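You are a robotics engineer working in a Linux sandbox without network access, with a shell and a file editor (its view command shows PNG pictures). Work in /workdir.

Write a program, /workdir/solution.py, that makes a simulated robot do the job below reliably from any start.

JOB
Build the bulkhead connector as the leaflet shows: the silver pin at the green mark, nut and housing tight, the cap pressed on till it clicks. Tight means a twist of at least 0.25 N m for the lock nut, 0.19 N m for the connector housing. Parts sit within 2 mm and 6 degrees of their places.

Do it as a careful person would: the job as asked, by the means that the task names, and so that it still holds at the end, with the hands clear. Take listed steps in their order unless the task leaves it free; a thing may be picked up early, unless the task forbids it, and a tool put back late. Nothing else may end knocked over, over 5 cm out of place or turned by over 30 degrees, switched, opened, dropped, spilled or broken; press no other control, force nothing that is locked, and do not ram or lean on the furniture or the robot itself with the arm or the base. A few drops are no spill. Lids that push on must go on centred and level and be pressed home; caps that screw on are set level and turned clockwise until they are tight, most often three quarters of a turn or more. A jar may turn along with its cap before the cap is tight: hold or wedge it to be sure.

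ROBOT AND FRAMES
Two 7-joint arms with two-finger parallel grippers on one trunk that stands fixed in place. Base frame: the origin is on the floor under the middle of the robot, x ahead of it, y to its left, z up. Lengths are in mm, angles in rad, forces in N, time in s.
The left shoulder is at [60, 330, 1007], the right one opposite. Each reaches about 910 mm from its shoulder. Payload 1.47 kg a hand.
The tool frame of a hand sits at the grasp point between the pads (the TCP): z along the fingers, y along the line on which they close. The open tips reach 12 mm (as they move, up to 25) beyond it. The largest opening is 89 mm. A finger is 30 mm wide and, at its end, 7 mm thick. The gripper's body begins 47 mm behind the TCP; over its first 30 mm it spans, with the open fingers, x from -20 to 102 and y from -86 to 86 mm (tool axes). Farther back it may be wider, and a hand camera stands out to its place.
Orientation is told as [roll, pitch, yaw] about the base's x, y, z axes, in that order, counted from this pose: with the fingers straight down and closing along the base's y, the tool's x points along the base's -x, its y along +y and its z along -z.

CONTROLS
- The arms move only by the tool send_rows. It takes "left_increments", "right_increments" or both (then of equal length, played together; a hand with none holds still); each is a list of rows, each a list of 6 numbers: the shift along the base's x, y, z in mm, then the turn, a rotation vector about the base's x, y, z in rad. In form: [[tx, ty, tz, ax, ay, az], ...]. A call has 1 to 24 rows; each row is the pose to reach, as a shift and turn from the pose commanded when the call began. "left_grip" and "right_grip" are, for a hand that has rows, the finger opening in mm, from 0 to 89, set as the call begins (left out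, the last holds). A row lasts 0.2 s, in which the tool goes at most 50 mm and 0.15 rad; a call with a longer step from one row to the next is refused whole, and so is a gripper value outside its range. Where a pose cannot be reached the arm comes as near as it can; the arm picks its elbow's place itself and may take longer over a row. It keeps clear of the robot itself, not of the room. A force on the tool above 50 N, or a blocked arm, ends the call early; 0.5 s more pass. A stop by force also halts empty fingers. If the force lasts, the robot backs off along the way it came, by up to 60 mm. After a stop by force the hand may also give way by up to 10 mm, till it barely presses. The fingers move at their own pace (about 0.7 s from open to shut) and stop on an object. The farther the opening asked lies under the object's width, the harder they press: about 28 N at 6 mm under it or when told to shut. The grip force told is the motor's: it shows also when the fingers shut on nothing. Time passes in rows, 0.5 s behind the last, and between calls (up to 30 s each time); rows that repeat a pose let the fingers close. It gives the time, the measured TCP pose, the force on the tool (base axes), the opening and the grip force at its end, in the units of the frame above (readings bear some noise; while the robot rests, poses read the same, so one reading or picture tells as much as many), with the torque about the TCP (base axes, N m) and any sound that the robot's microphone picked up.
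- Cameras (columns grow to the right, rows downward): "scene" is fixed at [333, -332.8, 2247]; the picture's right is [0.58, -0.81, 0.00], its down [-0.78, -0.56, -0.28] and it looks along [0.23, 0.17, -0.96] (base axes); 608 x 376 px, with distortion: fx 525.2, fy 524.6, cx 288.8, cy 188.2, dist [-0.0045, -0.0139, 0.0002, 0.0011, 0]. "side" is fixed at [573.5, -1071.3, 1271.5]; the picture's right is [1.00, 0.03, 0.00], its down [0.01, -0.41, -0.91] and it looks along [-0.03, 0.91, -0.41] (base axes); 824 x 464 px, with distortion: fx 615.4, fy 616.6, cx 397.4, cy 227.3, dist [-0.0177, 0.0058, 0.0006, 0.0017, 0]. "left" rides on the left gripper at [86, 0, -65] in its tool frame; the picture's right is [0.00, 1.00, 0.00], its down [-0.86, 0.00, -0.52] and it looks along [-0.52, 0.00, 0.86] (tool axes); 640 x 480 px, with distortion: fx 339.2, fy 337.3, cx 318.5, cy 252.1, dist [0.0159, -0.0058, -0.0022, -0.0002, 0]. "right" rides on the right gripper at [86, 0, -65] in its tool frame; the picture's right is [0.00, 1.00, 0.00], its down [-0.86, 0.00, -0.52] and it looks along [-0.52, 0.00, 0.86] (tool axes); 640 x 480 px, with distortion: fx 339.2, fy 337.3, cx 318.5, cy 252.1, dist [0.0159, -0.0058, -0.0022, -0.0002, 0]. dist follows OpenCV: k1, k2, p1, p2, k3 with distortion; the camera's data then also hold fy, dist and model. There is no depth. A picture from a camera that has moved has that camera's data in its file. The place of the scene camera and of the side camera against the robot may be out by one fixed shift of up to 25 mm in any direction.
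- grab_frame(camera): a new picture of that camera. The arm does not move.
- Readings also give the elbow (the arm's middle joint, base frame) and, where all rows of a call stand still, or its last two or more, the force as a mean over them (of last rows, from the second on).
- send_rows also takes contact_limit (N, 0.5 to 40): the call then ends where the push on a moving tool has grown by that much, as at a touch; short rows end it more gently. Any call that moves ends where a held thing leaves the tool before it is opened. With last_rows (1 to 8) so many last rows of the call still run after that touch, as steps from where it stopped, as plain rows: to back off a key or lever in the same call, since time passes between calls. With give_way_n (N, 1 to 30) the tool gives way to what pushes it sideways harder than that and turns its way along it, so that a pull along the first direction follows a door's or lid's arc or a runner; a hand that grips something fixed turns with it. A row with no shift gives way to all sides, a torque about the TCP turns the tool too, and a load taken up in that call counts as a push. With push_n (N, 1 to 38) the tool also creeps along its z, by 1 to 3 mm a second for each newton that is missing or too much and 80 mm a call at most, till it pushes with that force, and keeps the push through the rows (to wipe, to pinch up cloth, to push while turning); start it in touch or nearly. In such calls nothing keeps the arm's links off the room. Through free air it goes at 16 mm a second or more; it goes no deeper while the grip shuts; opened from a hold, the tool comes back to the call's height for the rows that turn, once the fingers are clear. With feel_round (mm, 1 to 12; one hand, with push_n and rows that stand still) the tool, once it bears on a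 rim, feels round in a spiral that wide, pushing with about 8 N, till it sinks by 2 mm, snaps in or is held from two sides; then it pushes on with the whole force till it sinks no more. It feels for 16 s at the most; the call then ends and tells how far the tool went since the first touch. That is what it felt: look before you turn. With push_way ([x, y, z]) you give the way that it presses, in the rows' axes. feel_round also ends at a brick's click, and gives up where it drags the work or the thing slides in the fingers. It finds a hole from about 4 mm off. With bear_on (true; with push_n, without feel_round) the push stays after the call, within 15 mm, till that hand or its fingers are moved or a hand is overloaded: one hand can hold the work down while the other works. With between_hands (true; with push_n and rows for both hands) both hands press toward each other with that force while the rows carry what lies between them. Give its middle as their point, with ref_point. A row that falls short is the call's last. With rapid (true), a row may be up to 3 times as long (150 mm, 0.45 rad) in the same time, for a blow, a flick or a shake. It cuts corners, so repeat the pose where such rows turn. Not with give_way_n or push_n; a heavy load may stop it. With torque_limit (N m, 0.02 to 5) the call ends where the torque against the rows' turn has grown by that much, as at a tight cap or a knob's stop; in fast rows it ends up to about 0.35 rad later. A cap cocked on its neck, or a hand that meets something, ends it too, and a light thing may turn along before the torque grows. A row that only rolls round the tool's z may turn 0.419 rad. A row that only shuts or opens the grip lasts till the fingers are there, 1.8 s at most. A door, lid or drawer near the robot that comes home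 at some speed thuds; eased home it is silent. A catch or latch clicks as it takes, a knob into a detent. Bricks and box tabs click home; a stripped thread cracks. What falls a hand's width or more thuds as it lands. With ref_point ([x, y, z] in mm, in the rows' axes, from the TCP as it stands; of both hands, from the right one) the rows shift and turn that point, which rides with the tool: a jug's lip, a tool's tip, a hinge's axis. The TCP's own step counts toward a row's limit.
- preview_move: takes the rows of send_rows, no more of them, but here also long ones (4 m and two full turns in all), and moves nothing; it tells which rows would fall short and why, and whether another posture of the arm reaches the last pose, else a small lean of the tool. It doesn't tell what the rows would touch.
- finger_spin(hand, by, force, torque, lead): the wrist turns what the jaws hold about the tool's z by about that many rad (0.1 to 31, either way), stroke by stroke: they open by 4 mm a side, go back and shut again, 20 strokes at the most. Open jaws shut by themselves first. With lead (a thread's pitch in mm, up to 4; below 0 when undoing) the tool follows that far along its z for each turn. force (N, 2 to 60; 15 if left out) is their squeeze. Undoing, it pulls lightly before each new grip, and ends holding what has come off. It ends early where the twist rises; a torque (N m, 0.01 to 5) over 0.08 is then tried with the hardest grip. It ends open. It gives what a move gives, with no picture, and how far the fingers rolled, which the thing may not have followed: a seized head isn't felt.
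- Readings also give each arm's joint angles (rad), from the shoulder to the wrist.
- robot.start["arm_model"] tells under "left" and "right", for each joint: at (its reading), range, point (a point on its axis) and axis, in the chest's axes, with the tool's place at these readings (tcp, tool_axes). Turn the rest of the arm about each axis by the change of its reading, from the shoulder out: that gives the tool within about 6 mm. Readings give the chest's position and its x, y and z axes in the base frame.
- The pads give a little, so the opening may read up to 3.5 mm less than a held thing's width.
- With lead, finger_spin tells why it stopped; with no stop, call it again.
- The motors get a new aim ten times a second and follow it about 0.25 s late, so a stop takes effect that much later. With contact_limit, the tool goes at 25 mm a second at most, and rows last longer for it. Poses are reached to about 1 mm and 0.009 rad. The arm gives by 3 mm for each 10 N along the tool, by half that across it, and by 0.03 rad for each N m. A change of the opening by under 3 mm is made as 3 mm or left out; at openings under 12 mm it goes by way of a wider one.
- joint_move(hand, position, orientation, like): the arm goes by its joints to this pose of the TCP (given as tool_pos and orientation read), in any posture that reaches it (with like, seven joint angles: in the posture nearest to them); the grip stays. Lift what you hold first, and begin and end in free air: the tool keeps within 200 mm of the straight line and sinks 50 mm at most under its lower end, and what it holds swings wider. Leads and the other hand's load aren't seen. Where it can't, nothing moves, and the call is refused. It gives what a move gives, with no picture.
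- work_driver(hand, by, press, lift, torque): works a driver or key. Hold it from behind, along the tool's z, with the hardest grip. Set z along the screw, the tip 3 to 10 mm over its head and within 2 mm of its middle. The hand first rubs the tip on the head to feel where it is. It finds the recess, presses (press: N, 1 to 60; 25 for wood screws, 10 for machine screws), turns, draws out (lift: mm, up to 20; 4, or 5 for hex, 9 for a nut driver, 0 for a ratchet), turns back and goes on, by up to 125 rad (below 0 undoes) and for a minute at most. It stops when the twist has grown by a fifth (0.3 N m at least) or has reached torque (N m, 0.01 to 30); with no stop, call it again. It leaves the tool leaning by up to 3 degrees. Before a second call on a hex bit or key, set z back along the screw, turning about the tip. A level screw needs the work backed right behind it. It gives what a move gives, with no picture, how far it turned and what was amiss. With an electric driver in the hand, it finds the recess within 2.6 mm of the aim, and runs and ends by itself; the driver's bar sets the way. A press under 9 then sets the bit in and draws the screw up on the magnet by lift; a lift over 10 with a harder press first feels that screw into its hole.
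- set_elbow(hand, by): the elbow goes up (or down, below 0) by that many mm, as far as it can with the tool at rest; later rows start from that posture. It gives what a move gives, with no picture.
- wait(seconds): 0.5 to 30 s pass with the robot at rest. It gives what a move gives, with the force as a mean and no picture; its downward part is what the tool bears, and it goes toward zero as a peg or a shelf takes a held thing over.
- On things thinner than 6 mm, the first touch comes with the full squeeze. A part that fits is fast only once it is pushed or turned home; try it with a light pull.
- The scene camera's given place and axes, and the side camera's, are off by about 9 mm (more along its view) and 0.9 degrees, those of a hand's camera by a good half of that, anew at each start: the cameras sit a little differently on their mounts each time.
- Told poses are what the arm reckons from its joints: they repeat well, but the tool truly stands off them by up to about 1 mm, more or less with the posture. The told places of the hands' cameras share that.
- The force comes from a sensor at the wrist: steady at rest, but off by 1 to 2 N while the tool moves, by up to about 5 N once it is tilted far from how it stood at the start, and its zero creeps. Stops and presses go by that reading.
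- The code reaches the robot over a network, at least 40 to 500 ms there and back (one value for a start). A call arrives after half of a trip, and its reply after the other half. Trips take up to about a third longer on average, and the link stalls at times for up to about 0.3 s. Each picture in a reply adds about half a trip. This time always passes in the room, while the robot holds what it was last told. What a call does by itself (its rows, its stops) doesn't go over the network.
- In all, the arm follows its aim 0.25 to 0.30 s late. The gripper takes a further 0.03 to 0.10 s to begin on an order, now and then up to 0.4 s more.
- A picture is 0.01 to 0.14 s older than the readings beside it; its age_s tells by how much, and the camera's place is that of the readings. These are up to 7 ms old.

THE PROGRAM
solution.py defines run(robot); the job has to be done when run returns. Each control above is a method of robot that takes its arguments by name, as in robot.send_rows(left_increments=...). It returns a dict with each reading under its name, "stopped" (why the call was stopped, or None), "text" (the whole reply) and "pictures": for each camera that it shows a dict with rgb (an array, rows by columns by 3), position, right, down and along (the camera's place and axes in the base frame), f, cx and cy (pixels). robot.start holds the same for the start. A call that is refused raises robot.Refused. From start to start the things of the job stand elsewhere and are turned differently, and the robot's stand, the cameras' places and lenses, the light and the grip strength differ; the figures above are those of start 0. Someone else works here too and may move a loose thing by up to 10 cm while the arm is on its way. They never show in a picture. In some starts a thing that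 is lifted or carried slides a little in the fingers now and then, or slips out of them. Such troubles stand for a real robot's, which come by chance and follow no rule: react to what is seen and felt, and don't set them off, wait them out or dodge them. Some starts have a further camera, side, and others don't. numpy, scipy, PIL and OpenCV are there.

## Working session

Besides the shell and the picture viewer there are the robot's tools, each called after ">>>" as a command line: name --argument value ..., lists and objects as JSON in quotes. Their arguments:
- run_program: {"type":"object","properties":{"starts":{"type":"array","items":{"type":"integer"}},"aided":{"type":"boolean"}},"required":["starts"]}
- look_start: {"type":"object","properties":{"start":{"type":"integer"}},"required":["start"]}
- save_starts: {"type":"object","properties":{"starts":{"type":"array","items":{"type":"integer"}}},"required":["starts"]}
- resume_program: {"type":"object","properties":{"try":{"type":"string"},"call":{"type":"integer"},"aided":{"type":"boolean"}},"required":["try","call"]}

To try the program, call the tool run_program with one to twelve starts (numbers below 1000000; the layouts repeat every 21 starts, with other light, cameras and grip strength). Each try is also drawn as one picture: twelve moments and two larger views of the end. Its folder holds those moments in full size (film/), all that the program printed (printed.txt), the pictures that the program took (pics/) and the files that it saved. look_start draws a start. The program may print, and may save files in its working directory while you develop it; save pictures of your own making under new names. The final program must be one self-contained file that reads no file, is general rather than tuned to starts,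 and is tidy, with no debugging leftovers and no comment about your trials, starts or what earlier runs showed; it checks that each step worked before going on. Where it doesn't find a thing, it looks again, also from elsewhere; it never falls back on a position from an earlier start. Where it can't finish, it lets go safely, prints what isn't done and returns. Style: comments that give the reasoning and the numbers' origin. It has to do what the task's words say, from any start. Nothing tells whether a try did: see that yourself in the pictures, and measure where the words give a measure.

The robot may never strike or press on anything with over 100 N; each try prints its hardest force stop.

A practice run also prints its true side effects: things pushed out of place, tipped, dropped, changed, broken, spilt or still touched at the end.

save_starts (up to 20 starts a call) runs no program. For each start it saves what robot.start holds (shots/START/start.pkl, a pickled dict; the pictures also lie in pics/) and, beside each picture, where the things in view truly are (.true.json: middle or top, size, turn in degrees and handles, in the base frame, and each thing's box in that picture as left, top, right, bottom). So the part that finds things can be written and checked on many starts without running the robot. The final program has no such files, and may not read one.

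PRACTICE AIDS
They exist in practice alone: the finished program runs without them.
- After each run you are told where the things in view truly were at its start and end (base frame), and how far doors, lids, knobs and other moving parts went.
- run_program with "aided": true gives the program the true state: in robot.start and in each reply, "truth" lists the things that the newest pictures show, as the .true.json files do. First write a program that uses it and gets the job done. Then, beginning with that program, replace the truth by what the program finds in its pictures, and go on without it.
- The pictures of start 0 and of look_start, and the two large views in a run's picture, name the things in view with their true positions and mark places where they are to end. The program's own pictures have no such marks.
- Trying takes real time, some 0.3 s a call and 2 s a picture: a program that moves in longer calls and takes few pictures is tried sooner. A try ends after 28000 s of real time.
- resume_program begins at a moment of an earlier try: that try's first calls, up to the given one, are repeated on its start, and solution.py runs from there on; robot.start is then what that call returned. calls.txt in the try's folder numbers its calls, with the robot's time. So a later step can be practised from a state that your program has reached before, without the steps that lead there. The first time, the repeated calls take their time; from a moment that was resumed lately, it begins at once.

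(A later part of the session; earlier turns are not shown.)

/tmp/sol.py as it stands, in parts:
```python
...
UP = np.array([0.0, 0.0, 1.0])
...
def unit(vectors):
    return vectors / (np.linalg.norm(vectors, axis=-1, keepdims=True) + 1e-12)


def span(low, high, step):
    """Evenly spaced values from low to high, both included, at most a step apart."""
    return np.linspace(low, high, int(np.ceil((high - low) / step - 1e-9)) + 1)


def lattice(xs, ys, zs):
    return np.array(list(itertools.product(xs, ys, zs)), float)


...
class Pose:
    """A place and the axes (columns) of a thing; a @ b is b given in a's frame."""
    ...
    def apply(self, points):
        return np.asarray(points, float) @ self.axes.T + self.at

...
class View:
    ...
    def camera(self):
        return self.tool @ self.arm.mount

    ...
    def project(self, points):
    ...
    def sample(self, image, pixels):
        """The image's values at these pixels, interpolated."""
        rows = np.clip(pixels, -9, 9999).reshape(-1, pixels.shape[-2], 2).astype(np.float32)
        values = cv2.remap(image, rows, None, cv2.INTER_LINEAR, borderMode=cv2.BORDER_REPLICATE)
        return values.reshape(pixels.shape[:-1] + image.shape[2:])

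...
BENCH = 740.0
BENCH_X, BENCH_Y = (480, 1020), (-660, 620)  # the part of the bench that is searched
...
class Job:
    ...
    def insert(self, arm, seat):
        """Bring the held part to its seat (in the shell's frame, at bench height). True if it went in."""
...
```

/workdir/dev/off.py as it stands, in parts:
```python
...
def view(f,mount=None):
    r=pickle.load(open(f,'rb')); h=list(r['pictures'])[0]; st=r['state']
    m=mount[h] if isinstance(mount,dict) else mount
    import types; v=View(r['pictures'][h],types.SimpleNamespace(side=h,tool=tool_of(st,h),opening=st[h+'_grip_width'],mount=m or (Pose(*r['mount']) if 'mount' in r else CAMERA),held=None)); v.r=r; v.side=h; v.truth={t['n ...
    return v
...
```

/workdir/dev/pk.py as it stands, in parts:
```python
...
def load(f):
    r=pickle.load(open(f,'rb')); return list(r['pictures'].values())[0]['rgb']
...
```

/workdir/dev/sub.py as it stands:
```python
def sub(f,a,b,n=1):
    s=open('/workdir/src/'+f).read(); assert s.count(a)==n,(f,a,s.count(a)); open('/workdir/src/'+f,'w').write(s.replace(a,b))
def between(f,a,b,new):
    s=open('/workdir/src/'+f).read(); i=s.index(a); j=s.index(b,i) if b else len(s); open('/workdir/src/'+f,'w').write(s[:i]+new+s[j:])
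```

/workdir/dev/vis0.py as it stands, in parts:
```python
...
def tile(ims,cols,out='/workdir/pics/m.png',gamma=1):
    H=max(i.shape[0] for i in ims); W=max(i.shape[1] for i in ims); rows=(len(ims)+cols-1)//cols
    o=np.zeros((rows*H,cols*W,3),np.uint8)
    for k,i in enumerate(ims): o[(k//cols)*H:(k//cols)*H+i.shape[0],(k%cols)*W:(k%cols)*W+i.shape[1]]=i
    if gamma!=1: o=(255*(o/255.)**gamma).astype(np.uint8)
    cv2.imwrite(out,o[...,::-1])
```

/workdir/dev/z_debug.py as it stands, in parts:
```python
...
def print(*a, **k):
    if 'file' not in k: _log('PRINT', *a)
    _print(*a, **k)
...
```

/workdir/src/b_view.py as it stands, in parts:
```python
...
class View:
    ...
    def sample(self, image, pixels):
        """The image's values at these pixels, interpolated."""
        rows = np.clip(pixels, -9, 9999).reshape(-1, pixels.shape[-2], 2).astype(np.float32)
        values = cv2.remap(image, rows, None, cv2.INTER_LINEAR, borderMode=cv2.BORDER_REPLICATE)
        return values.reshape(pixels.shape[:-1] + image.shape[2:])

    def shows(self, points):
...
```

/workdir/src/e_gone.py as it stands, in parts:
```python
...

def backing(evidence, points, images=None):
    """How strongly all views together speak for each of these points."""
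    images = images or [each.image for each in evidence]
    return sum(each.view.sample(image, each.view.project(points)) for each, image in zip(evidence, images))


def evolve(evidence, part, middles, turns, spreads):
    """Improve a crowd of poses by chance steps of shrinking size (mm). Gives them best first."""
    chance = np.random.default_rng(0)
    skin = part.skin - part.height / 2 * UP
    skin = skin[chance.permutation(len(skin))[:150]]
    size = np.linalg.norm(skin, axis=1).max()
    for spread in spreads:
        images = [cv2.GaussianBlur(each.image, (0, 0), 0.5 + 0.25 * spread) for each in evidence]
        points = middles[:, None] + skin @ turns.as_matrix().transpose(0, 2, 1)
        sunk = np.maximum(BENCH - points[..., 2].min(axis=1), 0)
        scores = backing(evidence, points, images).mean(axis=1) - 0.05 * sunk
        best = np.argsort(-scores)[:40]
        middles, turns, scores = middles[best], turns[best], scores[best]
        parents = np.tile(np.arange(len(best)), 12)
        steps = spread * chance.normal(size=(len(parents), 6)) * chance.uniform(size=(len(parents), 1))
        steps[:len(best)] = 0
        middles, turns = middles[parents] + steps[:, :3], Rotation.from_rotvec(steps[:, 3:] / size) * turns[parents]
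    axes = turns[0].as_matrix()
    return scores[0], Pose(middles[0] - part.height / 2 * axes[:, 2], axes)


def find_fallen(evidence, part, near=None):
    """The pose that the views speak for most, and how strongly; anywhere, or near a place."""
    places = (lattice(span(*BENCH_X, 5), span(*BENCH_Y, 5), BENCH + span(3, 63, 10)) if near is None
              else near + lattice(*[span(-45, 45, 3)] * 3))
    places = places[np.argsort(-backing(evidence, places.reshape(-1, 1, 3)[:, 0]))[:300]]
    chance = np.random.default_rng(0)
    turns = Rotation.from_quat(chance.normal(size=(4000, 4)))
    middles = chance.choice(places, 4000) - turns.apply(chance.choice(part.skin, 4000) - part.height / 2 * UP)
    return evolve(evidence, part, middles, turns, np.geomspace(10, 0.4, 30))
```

```bash
cd /workdir && cat dev/ex17.py dev/x_drop.py dev/z_debug.py dev/off.py dev/vm.py dev/sub.py; ls runs | tail -30; nproc; free -g
```

```text
import sys; sys.path.insert(0,'/workdir/dev')
from off import *
from multiprocessing import Pool
P={p.name:p for p in LOOSE+PINS}
def case(r,k):
    d=pickle.load(open(f'{r}/drop{k}.pkl','rb')); g=lambda n:[view(f) for f in sorted(glob.glob(f'{r}/v*_d{k}{n}_*.pkl'))]
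    ref,now,close=g('ref'),g('now'),g('close'); part=P[d['part']]
    b=Bench.__new__(Bench); B=close[0].r['bench']; b.fixture,b.shell,b.rack=(Pose(*B[n]) for n in('fixture','shell','rack')); b.stand=Pose(*d['stand']); b.built=45
    b.lying={replace(P[n]):Pose(a,x) for n,a,x in d['lying']}
    old=min([t for v in ref for t in v.r['truth'] if t['name']==d['truth']['name'] and all(np.linalg.norm(p.middle(q)-t['centre'])>6 for p,q in b.lying.items())] ,key=lambda t:t['tilt'])
    return d,part,b,ref,now,close,Pose(np.array(old['centre'])-part.height/2*UP)
def draw(v,im,part,pose,c,half):
    c=v.project(c[None])[0]; sc=128/half; M=np.array([[sc,0,sc*(half-c[0])],[0,sc,sc*(half-c[1])]])
    o=np.clip(cv2.warpAffine(im,M,(256,256)),0,255).astype(np.uint8)
    if o.ndim==2: o=np.dstack([o]*3)
    if pose:
      for z,col in ((0,(255,0,255)),(part.height,(0,255,0))):
        rr=[t[1] for t in part.shape.tubes if t[2]<=z<=t[3]+1][-1]
        for q in v.project(pose.apply(circle(rr,z)[:,:3])): cv2.circle(o,tuple(np.round(M[:,:2]@q+M[:,2]).astype(int)),1,col,-1)
    return o
def job(a):
    d,part,b,ref,now,close,old=case(*a); t=d['truth']; c=np.array(t['centre']); t0=time.time()
    ev=[Evidence(v,part,old.apply(part.skin),u) for v,u in zip(now,ref)]
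    s1,p1=find_fallen(ev,part); t1=time.time()
    doubt=np.vstack([x.points() for x in b.blocks()])
    ev2=ev+[Evidence(v,part,doubt) for v in close]
    s2,p2=find_fallen(ev2,part,part.middle(p1))
    f=lambda s,p:'%.2f %s tilt %3.0f h %4.0f'%(s,(part.middle(p)-c).round(1),p.tilt,heading_of(p.axes[:,2]))
    txt=f"{a[0][9:]} {a[1]} {part.name[:6]} tilt {t['tilt']} | {f(s1,p1)} | {f(s2,p2)} | {t1-t0:.1f} {time.time()-t1:.1f}s"
    e=max(ev,key=lambda e:-np.linalg.norm(e.view.project(c[None])[0]-[320,240]))
    return txt,[label(draw(e.view,127*(e.image+1),part,p1,c,50),f'{a[0][14:]} {a[1]}'),draw(close[0],127*(ev2[len(ev)].image+1),part,None,c,100),draw(close[0],close[0].rgb,part,p2,c,100)]
def cases():
    out=[]
    for r in sorted(glob.glob('runs/029*')):
        for k in range(9):
            t=pickle.load(open(f'{r}/drop{k}.pkl','rb'))['truth']
            if t['tilt']>=4 or t['centre'][2]>=790: out.append((r,k))
    return out
if __name__=='__main__':
    res=Pool(2).map(job,cases())
    for t,_ in res: print(t)
    show([i for _,ims in res for i in ims],9,.62)

def _exp(s):
    b = s.bench; rng = np.random.default_rng(int(abs(b.arms[0].mount.at[0]) * 1e4))
    order = [GOLD[0], LOWER, EARTH, HOUSING, GOLD[4], GASKET, GOLD[2], [SEAL, NUT, RING, CAP, UPPER][rng.integers(5)], GOLD[3]]
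    for k, part in enumerate(order):
        _T['step'] = 'd%d' % k
        try:
            src = b.lying[part]; mid = (src.at + b.shell.at) / 2
            outs = sorted(LOOKOUTS[:4], key=lambda p: abs(p[1] - mid[1]))[:3]; outs.sort(key=lambda p: p[1])
            _T['step'] = 'd%dref' % k; list(b.overviews(outs)); before = [t for t in _T['now'] if t['name'] == _NAMES[part]]
            _T['step'] = 'd%dtake' % k
            seat = s.hole(0) if part in PINS else s.core if part.period else Pose(np.zeros(3))
            for _ in range(3):
                grasp, home = s.plan(part, seat)
                try: s.take(grasp); break
                except Missed: b.seek(part, grasp.arm.tool.at)
            arm = grasp.arm; goal = Pose(np.r_[grasp.target.at[:2], BENCH + b.built + HOVER], grasp.target.axes) @ grasp.hold
            height = max(b.safe_height(arm, arm.tool.toward(goal, sh)) for sh in span(0, 1, .05))
            others = [p.apply([0, 0, 41]) for q, p in b.lying.items() if q.name == part.name]
            if rng.random() < .55:
                h = (height - arm.tool.at[2]) * rng.uniform(.6, 1); arm.rise(h - 8); share = 0
                arm.follow([arm.tool.shifted(z * UP) for z in (4, 7, 8, 8)], arm.opening + 12)
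            else:
                arm.rise(height - arm.tool.at[2]); goal.at[2] = max(goal.at[2], height); share = rng.uniform(.1, .9); a = arm.tool; n = int(a.distance_to(goal) / 22 + abs(a.yaw - goal.yaw) / 7) + 2
                rows = [a.toward(goal, x) for x in span(0, 1, 1 / n)[1:]]; cut = max(int(share * len(rows)), 1)
                arm.follow(rows[:cut]); arm.follow(rows[cut:cut + 3] + rows[cut:cut + 3][-1:], arm.opening + 12)
            last = arm.tool.at; arm.held = None; arm.rise(40); arm.follow([arm.tool] * 10)
            _T['step'] = 'd%dnow' % k; ts = []
            for v in b.overviews(outs): ts += [t for t in _T['now'] if t['name'] == _NAMES[part] and all(np.linalg.norm(o - t['centre']) > 8 for o in others + _T.get('old', []))]
            if not ts: _log('X', k, part.name, 'share %.1f' % share, last, 'GONE'); continue
            t = ts[-1]; c = np.array(t['centre']); _T.setdefault('old', []).append(c)
            _log('X', k, part.name, 'share %.1f' % share, 'from', last - b.shell.at, 'to', c - b.shell.at, 'moved %.0f' % np.hypot(*(c - last)[:2]), 'tilt', t['tilt'], 'yaw', t['yaw'])
            _pk.dump(dict(part=part.name, truth=t, last=last, lying=[(q.name, p.at, p.axes) for q, p in b.lying.items()], stand=(b.stand.at, b.stand.axes)), open('drop%d.pkl' % k, 'wb'))
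            b.lying[part] = Pose(c - (part.height - (10 if t['tilt'] > 60 and part in PINS else part.height / 2)) * UP)
            _T['step'] = 'd%dclose' % k
            for turn in (0, 55, -55): b.look_at(c, 180, turn=turn, lean=20)
        except Stuck as e: _log('X', k, part.name, 'stuck', e)
    raise Stuck('done')
Job.gasket = _exp


# ---- debug tail ----
import pickle as _pk, sys as _sys, time as _time, traceback as _tb
np.set_printoptions(precision=1, suppress=True, linewidth=200)
_LOG = open('log.txt', 'w'); _N = [0, 0]; _T = {}
_NAMES = {GASKET: 'flange gasket', NUT: 'lock nut', LOWER: 'lower insert', SEAL: 'seal disc', UPPER: 'upper insert', HOUSING: 'connector housing', RING: 'coding ring', CAP: 'dust cap', EARTH: 'earth pin', **{p: 'contact pin' for p in GOLD}}
def _log(*a):
    print(*a, file=_LOG); _LOG.flush()
_print = print
def print(*a, **k):
    if 'file' not in k: _log('PRINT', *a)
    _print(*a, **k)
def _notes(r):
    return [l[:200].replace('the force on the tool changed by as much as was asked; the commanded pose now lies on the row','F').split(chr(39)+'s line')[0] for l in r['text'].split('\n') if l and not l.startswith(('left_', 'right_', 'chest', 'time:', 'stops so far')) and 'joints allow' not in l]
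def _wrap(cls, name):
    def deco(f):
        old = getattr(cls, name); setattr(cls, name, lambda *a, **k: f(old, *a, **k))
    return deco
def _ps(p):
    return 'None' if p is None else '%s yaw %.1f tilt %.1f' % (p.at, p.yaw, p.tilt)
def _truth(part, pose):
    c = pose.apply([0, 0, part.height / 2]); ts = [t for t in _T.get('now', []) if t['name'] == _NAMES[part]]
    if not ts: return 'no truth'
    t = min(ts, key=lambda t: np.linalg.norm(c - t['centre']))
    if part is LOWER: c = pose.apply([0, 1, part.height / 2])
    return 'err %s dyaw %.1f truetilt %s' % (c - t['centre'], wrap(pose.yaw - t['yaw'], part.period) if part.period else 0, t['tilt'])
@_wrap(Arm, 'look')
def _(old, s):
    r = s.robot.grab_frame(camera=s.side); _N[0] += 1; _N[1] += 1
    _T['now'] = r.get('truth', []); who = _sys._getframe(2).f_code.co_name
    d = dict(pictures=r['pictures'], truth=_T['now'], mount=(s.mount.at, s.mount.axes), state={k: v for k, v in s.reply.items() if k not in ('pictures', 'arm_model')},
             held=s.held and (s.held[0].name, s.held[1].at, s.held[1].axes))
    b = _T['job'].bench
    d['bench'] = {k: (getattr(b, k).at, getattr(b, k).axes) for k in ('fixture', 'shell', 'rack') if getattr(b, k)}; d['built'] = b.built; d['core'] = (_T['job'].core.at, _T['job'].core.axes)
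    name = 'v%03d_%s_%s' % (_N[0], _T.get('step', ''), who); _pk.dump(d, open(name + '.pkl', 'wb')); _log('  look', name, 'call', _N[1])
    return View(r['pictures'][s.side], s)
@_wrap(Arm, 'follow')
def _(old, s, poses, opening=None, **k):
    ok = old(s, poses, opening, **k); _N[1] += (len(poses) + 21) // 22
    who = _sys._getframe(2).f_code.co_name; e = s.tool.at - poses[-1].at
    if who != 'glide' or not ok or _notes(s.reply) or np.linalg.norm(e) > 2:
        _log('    %s %s t%.0f n%d' % (s.side[0], who, s.reply['time'], len(poses)), s.tool.at, 'e', e, 'h%.0f' % s.tool.yaw, 'F', s.force, 'Mz', s.twist, 'w', s.opening, s.grip_force, _notes(s.reply) or '')
    return ok
@_wrap(Arm, 'unwind')
def _(old, s):
    r = old(s); _N[1] += 1; _log("  unwind", r, s.side, s.tool.at, s.joints, _notes(s.reply) or ""); return r
@_wrap(Bench, 'calibrate')
def _(old, s, arm):
    old(s, arm); _log('  calib', arm.side, arm.mount.at - CAMERA.at, np.degrees(rotvec(arm.mount.axes @ CAMERA.axes.T)).round(2).tolist(), _ps(s.fixture))
@_wrap(Bench, 'anchor')
def _(old, s, view, arm):
    old(s, view, arm); t = [(t['centre'][:2], t['yaw']) for t in _T['now'] if t['name'] == 'connector shell']
    _log('  anchor', _ps(s.fixture), '| shell', _ps(s.fixture.inverse() @ s.shell), t, _T['fits'][-2:])
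_fit = fit
def fit(*a, **k):
    r = _fit(*a, **k); _T.setdefault('fits', []).append(round(float(r[1]), 2)); return r
@_wrap(Job, 'take')
def _(old, s, grasp):
    src = s.bench.lying[grasp.part]; t = src @ grasp.hold; u = grasp.target @ grasp.hold; ln = lambda t: np.degrees(np.arcsin(t.axes[2, 0]))
    _log(' take', grasp.part.name, grasp.arm.side, 'h%.0f lean %.0f -> h%.0f lean %.0f gap %.0f' % (t.yaw, ln(t), u.yaw, ln(u), grasp.gap), _ps(src), 'to', grasp.target.at, 'spare %.0f %.0f' % (grasp.arm.spare(t), grasp.arm.spare(u)))
    return old(s, grasp)
@_wrap(Bench, 'resight')
def _(old, s, part, view):
    p = old(s, part, view); _log('  resight', _ps(p), _T['fits'][-1:], _truth(part, p) if p else ''); return p
@_wrap(Job, 'read_holes')
def _(old, s, arm):
    r = old(s, arm); _log('  holes', r); return r
@_wrap(Job, 'check_in_hand')
def _(old, s, arm, view):
    part, a = arm.held; old(s, arm, view); b = arm.held[1]; F = spin(view.tool.yaw); A, B = view.tool @ a, view.tool @ b
    _log('  inhand', part.name, 'moved', (B.at - A.at) @ F, np.degrees(rotvec(B.axes @ A.axes.T)) @ F, _T['fits'][-2:], '| before', _truth(part, A), '| after', _truth(part, B))
@_wrap(Job, 'inspect')
def _(old, s, part, seat, height, *a):
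    p = old(s, part, seat, height, *a); _log('  inspect', part.name, 'want', height, _ps(p), _T['fits'][-1:], _truth(part, s.bench.shell @ (p or seat.shifted(height * UP)))); return p
@_wrap(Job, 'press')
def _(old, s, *a):
    r = old(s, *a); _log('  press', a[0].name, a[1:], 'above %.1f' % r); return r
@_wrap(Job, '__init__')
def _(old, s, robot):
    old(s, robot); _T['job'] = s
def _step(cls, n):
    @_wrap(cls, n)
    def _(old, s, *a):
        _T['step'] = n; _log('STEP', n, 'call', _N[1], 'cpu %.0f' % _time.process_time())
        if n == _STOP_AT: raise Stuck('debug stop')
        return old(s, *a)
_STOP_AT = None
_step(Bench, 'survey')
for _n in ('gasket', 'nut', 'lower_insert', 'pins', 'seal', 'upper_insert', 'housing', 'ring', 'cap'): _step(Job, _n)
_run = run
def run(robot):
    try: _run(robot)
    except Exception: _log(_tb.format_exc()); raise
    _log('END call', _N[1], 'cpu %.0f' % _time.process_time())
import sys,glob,pickle,os,time
sys.path.insert(0,'/workdir/dev')
def _load():
    src=''.join(open(f).read() for f in sorted(glob.glob('/workdir/src/[a-y]_*.py')))
    open('/tmp/sol.py','w').write(src); exec(compile(src,'/tmp/sol.py','exec'),globals())
_load()
np.set_printoptions(precision=2,suppress=True,linewidth=180)
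def tool_of(st,h): return Pose(np.array(st[h+'_tool_pos']),Rotation.from_euler('xyz',st[h+'_orientation']).as_matrix()@np.diag([-1.,1,-1]))
def view(f,mount=None):
    r=pickle.load(open(f,'rb')); h=list(r['pictures'])[0]; st=r['state']
    m=mount[h] if isinstance(mount,dict) else mount
    import types; v=View(r['pictures'][h],types.SimpleNamespace(side=h,tool=tool_of(st,h),opening=st[h+'_grip_width'],mount=m or (Pose(*r['mount']) if 'mount' in r else CAMERA),held=None)); v.r=r; v.side=h; v.truth={t['name']:t for t in r.get('truth',[])}; v.file=f
    return v
def show(ims,cols=3,scale=1,out='/workdir/pics/m.png'):
    ims=[np.clip(i,0,255).astype(np.uint8) for i in ims]; ims=[np.dstack([i]*3) if i.ndim==2 else i for i in ims]
    if scale!=1: ims=[cv2.resize(i,None,fx=scale,fy=scale,interpolation=cv2.INTER_AREA if scale<1 else cv2.INTER_CUBIC) for i in ims]
    H=max(i.shape[0] for i in ims); W=max(i.shape[1] for i in ims); rows=(len(ims)+cols-1)//cols
    o=np.zeros((rows*H,cols*W,3),np.uint8)
    for k,i in enumerate(ims): o[(k//cols)*H:(k//cols)*H+i.shape[0],(k%cols)*W:(k%cols)*W+i.shape[1]]=i
    cv2.imwrite(out,o[...,::-1])
RUNS={2:'runs/019_start2',**{s:f'runs/020_start{s}' for s in (1,3,4,5,11,19,20)}}
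def mounts(s):
    c=pickle.load(open('/workdir/dev/cal0.pkl','rb')); return {h:nudged(CAMERA,c[s,h][:6]) for h in ('left','right')}
def overlay(v,items,half=None,scale=4,centre=None):
    """items: (shape,pose). crop round the first"""
    sh,p=items[0]; e=sh.edges(p.inverse().apply(v.camera.at)); px=v.project(p.apply(e[:,:3]))
    c=(px.min(0)+px.max(0))/2 if centre is None else centre
    half=half or int((px.max(0)-px.min(0)).max()/2+12)
    sc=scale if scale<20 else scale/(2*half)
    M=np.array([[sc,0,sc*(half-c[0])],[0,sc,sc*(half-c[1])]])
    n=int(round(2*half*sc))
    im=np.clip(cv2.warpAffine(v.rgb*(0.7+0.3*v.free[...,None]).astype(np.float32),M,(n,n),flags=cv2.INTER_CUBIC),0,255).astype(np.uint8)
    for sh,p in items:
        e=seen_edges(v,sh,p)
        for q in v.project(p.apply(e[:,:3])): cv2.circle(im,tuple(np.round((M[:,:2]@q+M[:,2])*8).astype(int)),8,(255,0,255),-1,cv2.LINE_AA,3)
    return im
def label(im,t):
    im=np.ascontiguousarray(np.clip(im,0,255).astype(np.uint8))
    for k,l in enumerate(str(t).split('\n')): cv2.putText(im,l,(3,14+15*k),0,.45,(0,0,0),3); cv2.putText(im,l,(3,14+15*k),0,.45,(255,255,0),1)
    return im
def ortho(v,c,half=80,res=.25,step=10):
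    g=np.arange(-half,half+1e-6,res); X,Y=np.meshgrid(-g,-g,indexing='ij')
    im=v.colours(np.stack([c[0]+X,c[1]+Y,np.full_like(X,c[2])],-1)); im=np.clip(im,0,255).astype(np.uint8); ov=im.copy(); n=len(g)
    for k in np.arange(-(half//step)*step,half+.1,step):
        p=int(round((k+half)/res)); col=(255,0,255) if k==0 else (0,255,255); cv2.line(ov,(p,0),(p,n),col,1); cv2.line(ov,(0,p),(n,p),col,1)
    return cv2.addWeighted(im,.75,ov,.25,0)
"""vm.py run pattern... : montage of saved views (cropped), with the held part's believed outline"""
import sys; sys.path.insert(0,'/workdir/dev')
from off import *
PARTS={p.name:p for p in LOOSE+PINS}
if __name__=='__main__':
    a=sys.argv[1:]; full='-f' in a; a=[x for x in a if x!='-f']
    fs=[]
    for x in a:
        r,p=x.split('/'); fs+=sorted(glob.glob(f'/workdir/runs/{r}*/v*{p}*.pkl'))
    ims=[]
    for f in fs[:24]:
        v=view(f); im=255*(np.clip(v.rgb,0,255)/255)**.8
        ims.append(label(im if full else im[100:460,120:520],f.split('/')[-2]+'\n'+os.path.basename(f)[:-4]))
    show(ims,3 if full else 5)
def sub(f,a,b,n=1):
    s=open('/workdir/src/'+f).read(); assert s.count(a)==n,(f,a,s.count(a)); open('/workdir/src/'+f,'w').write(s.replace(a,b))
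def between(f,a,b,new):
    s=open('/workdir/src/'+f).read(); i=s.index(a); j=s.index(b,i) if b else len(s); open('/workdir/src/'+f,'w').write(s[:i]+new+s[j:])
024_start4
024_start5
024_start6
024_start7
024_start8
024_start9
025_start10
025_start11
025_start12
025_start13
025_start14
025_start6
026_start13
026_start15
026_start16
026_start17
026_start18
026_start19
026_start20
026_start6
027_start15
027_start19
027_start20
028_start19
028_start20
029_start0
029_start1
029_start12
029_start4
029_start8
2
               total        used        free      shared  buff/cache   available
Mem:               3           0           3           0           0           3
Swap:              0           0           0
```

```bash
cd /workdir && python - <<'E'
import sys; sys.path.insert(0,'dev')
from sub import *
sub('b_view.py','''        rows = np.clip(pixels, -9, 9999).reshape(-1, pixels.shape[-2], 2).astype(np.float32)
        values = cv2.remap(image, rows, None, cv2.INTER_LINEAR, borderMode=cv2.BORDER_REPLICATE)
        return values.reshape(pixels.shape[:-1] + image.shape[2:])
''','''        count = pixels.size // 2
        rows = np.resize(np.clip(pixels, -9, 9999).astype(np.float32), (count // 256 + 1, 256, 2))
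        values = cv2.remap(image, rows, None, cv2.INTER_LINEAR, borderMode=cv2.BORDER_REPLICATE)
        return values.reshape(-1, *image.shape[2:])[:count].reshape(pixels.shape[:-1] + image.shape[2:])
''')
sub('e_gone.py','places.reshape(-1, 1, 3)[:, 0]','places')
E
time python dev/ex17.py
```

```text
start0 0 gold p tilt 88 | 0.81 [-0.2  1.2  0.5] tilt  88 h  -58 | 2.68 [-0.5  0.1  1.5] tilt  87 h  -58 | 1.0 0.8s
start0 1 lower  tilt 90 | 1.00 [ 1.6 -1.1  1.1] tilt  89 h -119 | 3.88 [ 0.5 -1.   1. ] tilt  90 h -120 | 0.8 0.9s
start0 2 silver tilt 116 | 0.99 [  4.8 -12.   18.7] tilt 149 h  -85 | 1.73 [ 3.3 -8.   8.7] tilt 129 h  113 | 0.6 0.7s
start0 5 gasket tilt 25 | 1.49 [-0.  -1.8 -2.1] tilt  22 h  114 | 3.16 [-0.6 -1.6 -2.1] tilt 158 h  -70 | 1.0 0.9s
start0 6 gold p tilt 88 | 1.75 [-0.4 -0.1  1.1] tilt  90 h  177 | 3.68 [ 0.4 -0.3  1.2] tilt  89 h   -4 | 0.7 0.9s
start1 5 gasket tilt 5 | -0.12 [-226.8  207.4   60.8] tilt  84 h  -90 | -0.14 [-250.3  211.1   93.4] tilt  84 h  -90 | 0.6 0.8s
start1 8 gold p tilt 116 | 1.54 [ 0.2 -0.5  0.7] tilt 117 h   -8 | 2.61 [-0.3 -0.7  0.5] tilt 117 h   -9 | 0.7 0.7s
start12 1 lower  tilt 90 | 2.59 [1.9 0.5 1.1] tilt  90 h  -96 | 5.43 [1.2 0.1 1.1] tilt  90 h  -96 | 0.6 0.7s
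start12 3 housin tilt 32 | 1.84 [-11.5   0.5  -9. ] tilt  92 h  -22 | 3.14 [0.7 0.5 0.6] tilt  36 h   -4 | 0.6 0.7s
start12 6 gold p tilt 98 | 2.00 [ 0.4  0.8 -2.7] tilt  99 h  116 | 2.76 [-0.1 -0.2 -3.1] tilt 103 h  116 | 0.6 0.7s
start4 0 gold p tilt 56 | 1.08 [0.5 0.6 0.6] tilt  54 h   56 | 0.75 [ 4.5  9.3 -0. ] tilt  30 h   48 | 0.7 0.7s
start4 1 lower  tilt 90 | 2.74 [-0.1 -0.6  1.5] tilt  88 h  -34 | 5.62 [ 0.8 -0.6 -0.4] tilt  91 h  146 | 0.6 0.7s
start4 2 silver tilt 0 | 1.22 [  0.5   0.3 -10.7] tilt 180 h -176 | 1.19 [  0.1  -0.5 -10. ] tilt 179 h  -74 | 0.6 0.7s
start4 5 gasket tilt 37 | 0.80 [ 0.7 -1.7 13.8] tilt 129 h   88 | 3.05 [ 0.1 -2.8 -0.5] tilt 144 h  -86 | 0.6 0.7s
start4 8 gold p tilt 74 | 2.19 [ 2.4 22.5 23.5] tilt 173 h  159 | 2.94 [ 2.1  5.6 19.3] tilt 170 h  135 | 0.9 1.0s
start8 1 lower  tilt 90 | 0.96 [-2.9 -2.1  5.3] tilt 121 h   35 | 3.86 [-3.7 -0.6  2.2] tilt  85 h -156 | 0.6 0.7s
start8 2 silver tilt 88 | 1.74 [2.3 0.  0.8] tilt  87 h  -33 | 3.13 [1.1 0.3 1.1] tilt  87 h  -32 | 0.6 0.7s
start8 6 gold p tilt 98 | 1.69 [ 0.1 -0.6  1. ] tilt  82 h -130 | 3.08 [0.5 0.2 0. ] tilt  98 h   49 | 0.7 1.0s
real	0m14.337s
user	0m25.771s
sys	0m1.745s
```

View /workdir/pics/m.png

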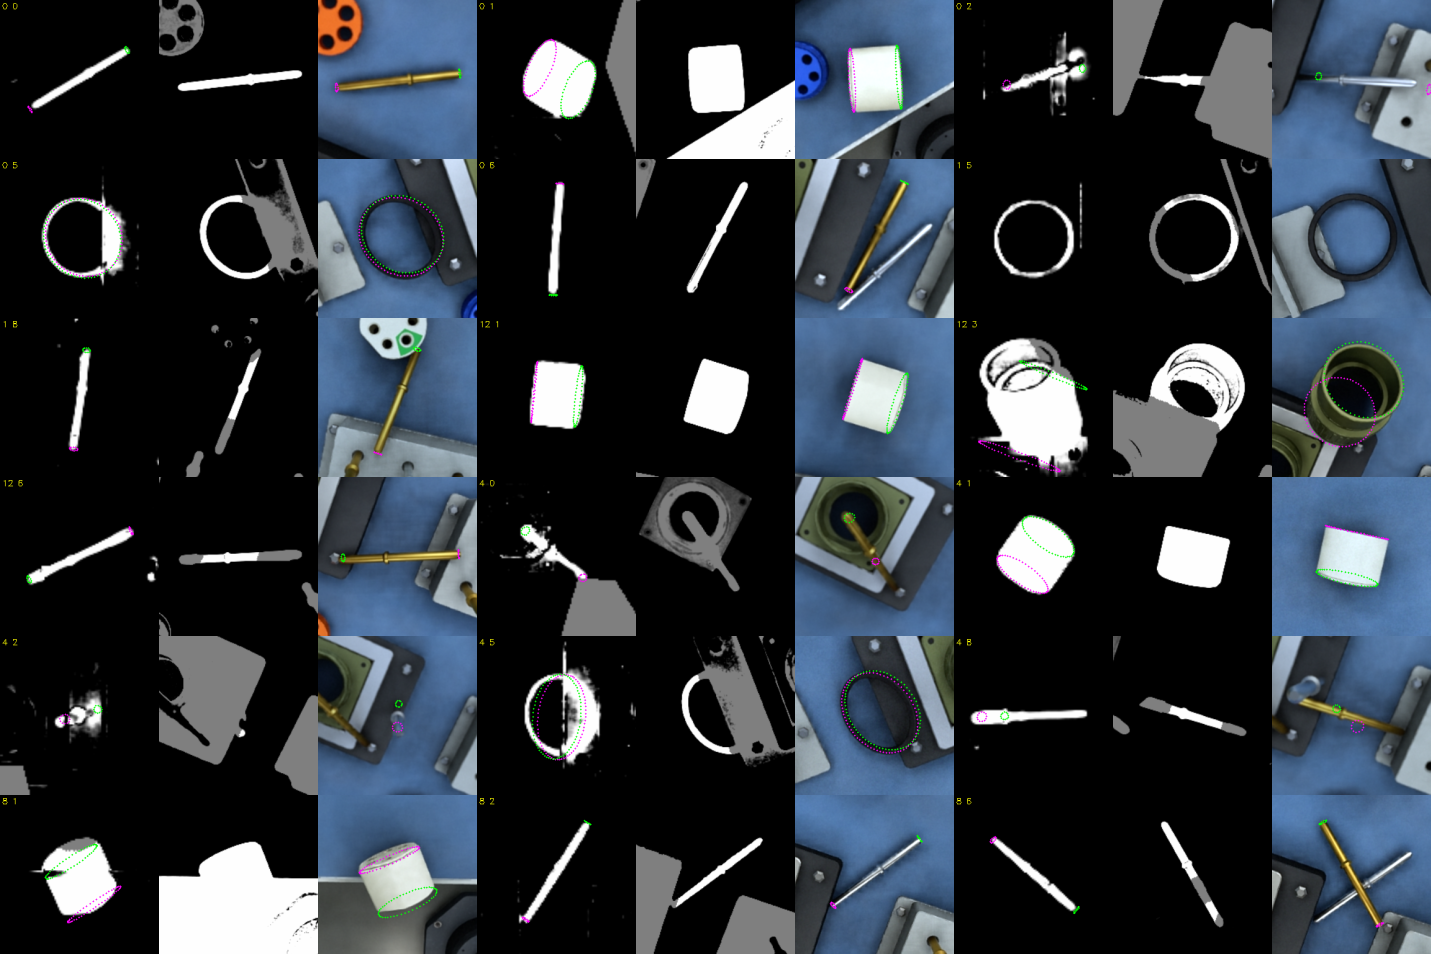

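```bash
cd /workdir && python - <<'E'
import sys; sys.path.insert(0,'dev')
from sub import *
between('e_gone.py','def backing',None,'''def evolve(evidence, part, middles, turns, spreads):
    """Improve a crowd of poses by chance steps of shrinking size (mm). Gives the best and its score."""
    chance = np.random.default_rng(0)
    skin = chance.permutation(part.skin)[:150] - part.height / 2 * UP
    size = np.linalg.norm(skin, axis=1).max()
    areas = unit(np.array([2 * part.height, np.pi * part.radius]))  # seen from the side and end on
    for spread in spreads:
        points = middles[:, None] + skin @ turns.as_matrix().transpose(0, 2, 1)
        scores = -0.05 * np.maximum(BENCH - points[..., 2].min(axis=1), 0)
        for each in evidence:
            # While the steps are large, a miss must cost little, or thin parts would never be met.
            image = cv2.GaussianBlur(np.maximum(each.image, -0.4 / spread), (0, 0), 0.5 + 0.25 * spread)
            cos = np.abs(np.sum(turns.apply(UP) * unit(middles - each.view.camera.at), axis=1))
            area = areas[0] * np.sqrt(1 - cos ** 2) + areas[1] * cos
            scores += area * each.view.sample(image, each.view.project(points)).mean(axis=1)
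        best = np.argsort(-scores)[:40]
        middles, turns, scores = middles[best], turns[best], scores[best]
        parents = np.tile(np.arange(len(best)), 12)
        steps = spread * chance.normal(size=(len(parents), 6)) * chance.uniform(size=(len(parents), 1))
        steps[:len(best)] = 0
        middles, turns = middles[parents] + steps[:, :3], Rotation.from_rotvec(steps[:, 3:] / size) * turns[parents]
    return scores[0], Pose(middles[0] - turns[0].apply(part.height / 2 * UP), turns[0].as_matrix())


def find_fallen(evidence, part, near=None):
    """The pose that the views speak for most, and how strongly; anywhere, or near a place."""
    places = (lattice(span(*BENCH_X, 5), span(*BENCH_Y, 5), BENCH + span(3, 63, 10)) if near is None
              else near + lattice(*[span(-45, 45, 3)] * 3))
    backing = sum(each.view.sample(cv2.dilate(each.image, np.ones((3, 3))), each.view.project(places))
                  for each in evidence)
    places = places[np.argsort(-backing)[:300]]
    chance = np.random.default_rng(0)
    turns = Rotation.from_quat(chance.normal(size=(4000, 4)))
    middles = chance.choice(places, 4000) - turns.apply(chance.choice(part.skin, 4000) - part.height / 2 * UP)
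    return evolve(evidence, part, middles, turns, np.geomspace(10, 0.4, 30))
''')
E
time python dev/ex17.py
```

```text
start0 0 gold p tilt 88 | 0.81 [0.1 0.7 0.3] tilt  88 h  -58 | 2.73 [-0.  -0.6  1.7] tilt  87 h  -59 | 1.2 1.2s
start0 1 lower  tilt 90 | 0.77 [3.1 1.1 4.7] tilt 142 h   75 | 2.82 [ 0.9 -0.5  3.2] tilt 106 h -121 | 1.0 1.2s
start0 2 silver tilt 116 | 0.67 [ 1.5 -0.9 -0.4] tilt  67 h  -64 | 1.32 [  4.7 -10.4   2.5] tilt 119 h  117 | 0.8 1.1s
start0 5 gasket tilt 25 | 1.38 [ 0.1 -2.  -2.4] tilt  21 h  113 | 2.85 [-0.6 -1.8 -2.6] tilt  20 h  110 | 1.2 1.3s
start0 6 gold p tilt 88 | 1.78 [-0.3 -0.   1.1] tilt  90 h   -5 | 3.53 [ 0.2 -0.3  1. ] tilt  90 h  175 | 0.9 1.3s
start1 5 gasket tilt 5 | 0.15 [ 0.1 -1.4 -0.9] tilt   9 h -132 | 1.50 [-1.  -0.2 -2.8] tilt  12 h -165 | 0.9 1.2s
start1 8 gold p tilt 116 | 1.35 [ 0.1 -0.5  0.4] tilt  63 h  172 | 2.45 [-1.  -0.4  1. ] tilt 117 h   -9 | 0.8 1.3s
start12 1 lower  tilt 90 | 2.27 [ 1.5 -0.   2.1] tilt  97 h   83 | 4.54 [ 1.4 -0.2  1.2] tilt  89 h   84 | 1.1 1.4s
start12 3 housin tilt 32 | 1.77 [-8.9  1.5 -3. ] tilt  52 h   -6 | 2.88 [-6.7  0.9 -4.7] tilt 126 h  177 | 1.0 1.2s
start12 6 gold p tilt 98 | 1.77 [ 0.6  0.3 -3.1] tilt  81 h  -65 | 2.52 [-0.2  0.4 -2.9] tilt  98 h  116 | 0.8 1.3s
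start4 0 gold p tilt 56 | 0.83 [0.8 1.  1.5] tilt 124 h -124 | 0.58 [0.7 1.6 0.7] tilt 123 h -123 | 1.1 1.3s
start4 1 lower  tilt 90 | 2.35 [-0.3 -0.5  1.6] tilt  92 h  -31 | 4.36 [ 0.2 -0.6  1.7] tilt 100 h  -32 | 1.0 1.2s
start4 2 silver tilt 0 | -0.11 [ 357.9 -154.2  -40.7] tilt  64 h   20 | 0.07 [ 422.1 -140.8  -25. ] tilt 122 h -143 | 1.2 1.4s
start4 5 gasket tilt 37 | 1.17 [-0.  -3.4 -3.3] tilt  30 h   95 | 2.33 [ 0.  -3.1 -1.5] tilt  34 h   94 | 1.0 1.3s
start4 8 gold p tilt 74 | 1.59 [ 0.1  1.3 -0.5] tilt  74 h   90 | 2.32 [-0.2  1.6 -0.3] tilt  70 h   90 | 0.9 1.2s
start8 1 lower  tilt 90 | 0.82 [-7.6 -3.   3.6] tilt 150 h   41 | 3.64 [-11.4  -3.1   2.6] tilt  29 h -154 | 0.9 1.1s
start8 2 silver tilt 88 | 1.62 [ 3.6 -0.8  1. ] tilt  93 h  147 | 3.26 [1.  0.4 1.2] tilt  89 h  -33 | 0.9 1.2s
start8 6 gold p tilt 98 | 1.56 [ 0.3 -0.3  0.5] tilt  99 h   49 | 2.91 [0.6 0.2 0.3] tilt  98 h   49 | 1.1 1.2s
real	0m21.578s
user	0m40.000s
sys	0m1.997s
```

```bash
cd /workdir && grep -h "PRINT" runs/02[3-8]*/log.txt | sed 's/[0-9]//g' | sort | uniq -c | sort -rn | head -30; python - <<'E'
import pickle,glob
f=sorted(glob.glob('/workdir/shots/*/start.pkl'))[0]
s=pickle.load(open(f,'rb'))
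for side in ('left','right'):
    m=s['arm_model'][side]
    print(side, m if not isinstance(m,dict) else '')
    if isinstance(m,dict):
        for k,v in m.items():
            if isinstance(v,list) and v and isinstance(v[0],dict):
                for j in v: print('  ',j)
            else: print(' ',k,v)
E
```

```text
     27 PRINT the gasket is not where it was; looking again
      5 PRINT the gasket slipped out of the fingers; looking again
      3 PRINT Stopped: the gasket could not be fitted. Not done: gasket, lock nut, lower insert, pins, seal disc, upper insert, housing, coding ring, cap.
      2 PRINT the lower insert slipped out of the fingers; looking again
      2 PRINT the lock nut is not where it was; looking again
      2 PRINT Stopped: the lower insert is lost. Not done: lower insert, pins, seal disc, upper insert, housing, coding ring, cap.
      2 PRINT Stopped: done. Not done: gasket, lock nut, lower insert, pins, seal disc, upper insert, housing, coding ring, cap.
      2 PRINT Stopped: debug stop. Not done: lock nut, lower insert, pins, seal disc, upper insert, housing, coding ring, cap.
      1 PRINT the seal disc slipped out of the fingers; looking again
      1 PRINT the lower insert is not where it was; looking again
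      1 PRINT the lock nut slipped out of the fingers; looking again
      1 PRINT the housing is not where it was; looking again
      1 PRINT the coding ring is not where it was; looking again
      1 PRINT the cap slipped out of the fingers; looking again
      1 PRINT Stopped: there is no clear way to take the gasket. Not done: gasket, lock nut, lower insert, pins, seal disc, upper insert, housing, coding ring, cap.
      1 PRINT Stopped: the right camera does not show the fixture clearly. Not done: finding the parts, gasket, lock nut, lower insert, pins, seal disc, upper insert, housing, coding ring, cap.
      1 PRINT Stopped: the lower insert is nowhere to be seen. Not done: finding the parts, gasket, lock nut, lower insert, pins, seal disc, upper insert, housing, coding ring, cap.
      1 PRINT Stopped: the lock nut has jammed on its thread. Not done: lock nut, lower insert, pins, seal disc, upper insert, housing, coding ring, cap.
      1 PRINT Stopped: the gasket does not lie flat on the flange. Not done: gasket, lock nut, lower insert, pins, seal disc, upper insert, housing, coding ring, cap.
      1 PRINT Stopped: the cap does not click. Not done: cap.
      1 PRINT Stopped: it found no way there; nothing moved. Not done: lower insert, pins, seal disc, upper insert, housing, coding ring, cap.
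left 
  at [0.68801, -0.24574, -0.24487, 2.141, -0.06196, 1.23988, -2.67088]
  range [[-3.05433, 3.05433], [-2.02458, 2.05949], [-3.05433, 3.05433], [-0.05236, 3.15905], [-3.05433, 3.05433], [-1.65806, 3.10669], [-3.05433, 3.05433]]
  point [[60.0, 330.0, 0.0], [60.0, 330.0, 0.0], [4.9, 375.3, 284.2], [51.2, 353.7, 296.6], [364.5, 199.8, 258.4], [364.5, 199.8, 258.4], [432.2, 165.3, 161.4]]
  axis [[0.0, 0.0, -1.0], [0.635, 0.7725, 0.0], [0.188, -0.1545, -0.9699], [0.4344, 0.8988, -0.059], [-0.843, 0.4288, 0.3249], [0.4532, 0.8914, -0.0004], [0.0003, 0.0003, 1.0]]
  slides [False, False, False, False, False, False, False]
  tcp [432.2, 165.3, 11.6]
  tool_axes [[-1.0, -0.0003, 0.0003], [-0.0003, 1.0, -0.0003], [-0.0003, -0.0003, -1.0]]
right 
  at [-0.98175, -0.26354, 0.12915, 2.15269, 0.03526, 1.25053, 2.27329]
  range [[-3.05433, 3.05433], [-2.02458, 2.05949], [-3.05433, 3.05433], [-0.05236, 3.15905], [-3.05433, 3.05433], [-1.65806, 3.10669], [-3.05433, 3.05433]]
  point [[60.0, -330.0, 0.0], [60.0, -330.0, 0.0], [17.6, -266.5, 282.9], [51.1, -304.6, 296.4], [279.1, -569.5, 262.1], [279.1, -569.5, 262.1], [328.2, -627.5, 165.1]]
  axis [[0.0, 0.0, 1.0], [0.8315, 0.5556, 0.0], [-0.1447, 0.2166, 0.9655], [0.7554, 0.6544, -0.0336], [0.6134, -0.7243, -0.3149], [0.7631, 0.6463, -0.0002], [-0.0002, 0.0, -1.0]]
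  slides [False, False, False, False, False, False, False]
  tcp [328.2, -627.5, 15.3]
  tool_axes [[-1.0, -0.0003, 0.0002], [-0.0003, 1.0, 0.0], [-0.0002, 0.0, -1.0]]
```

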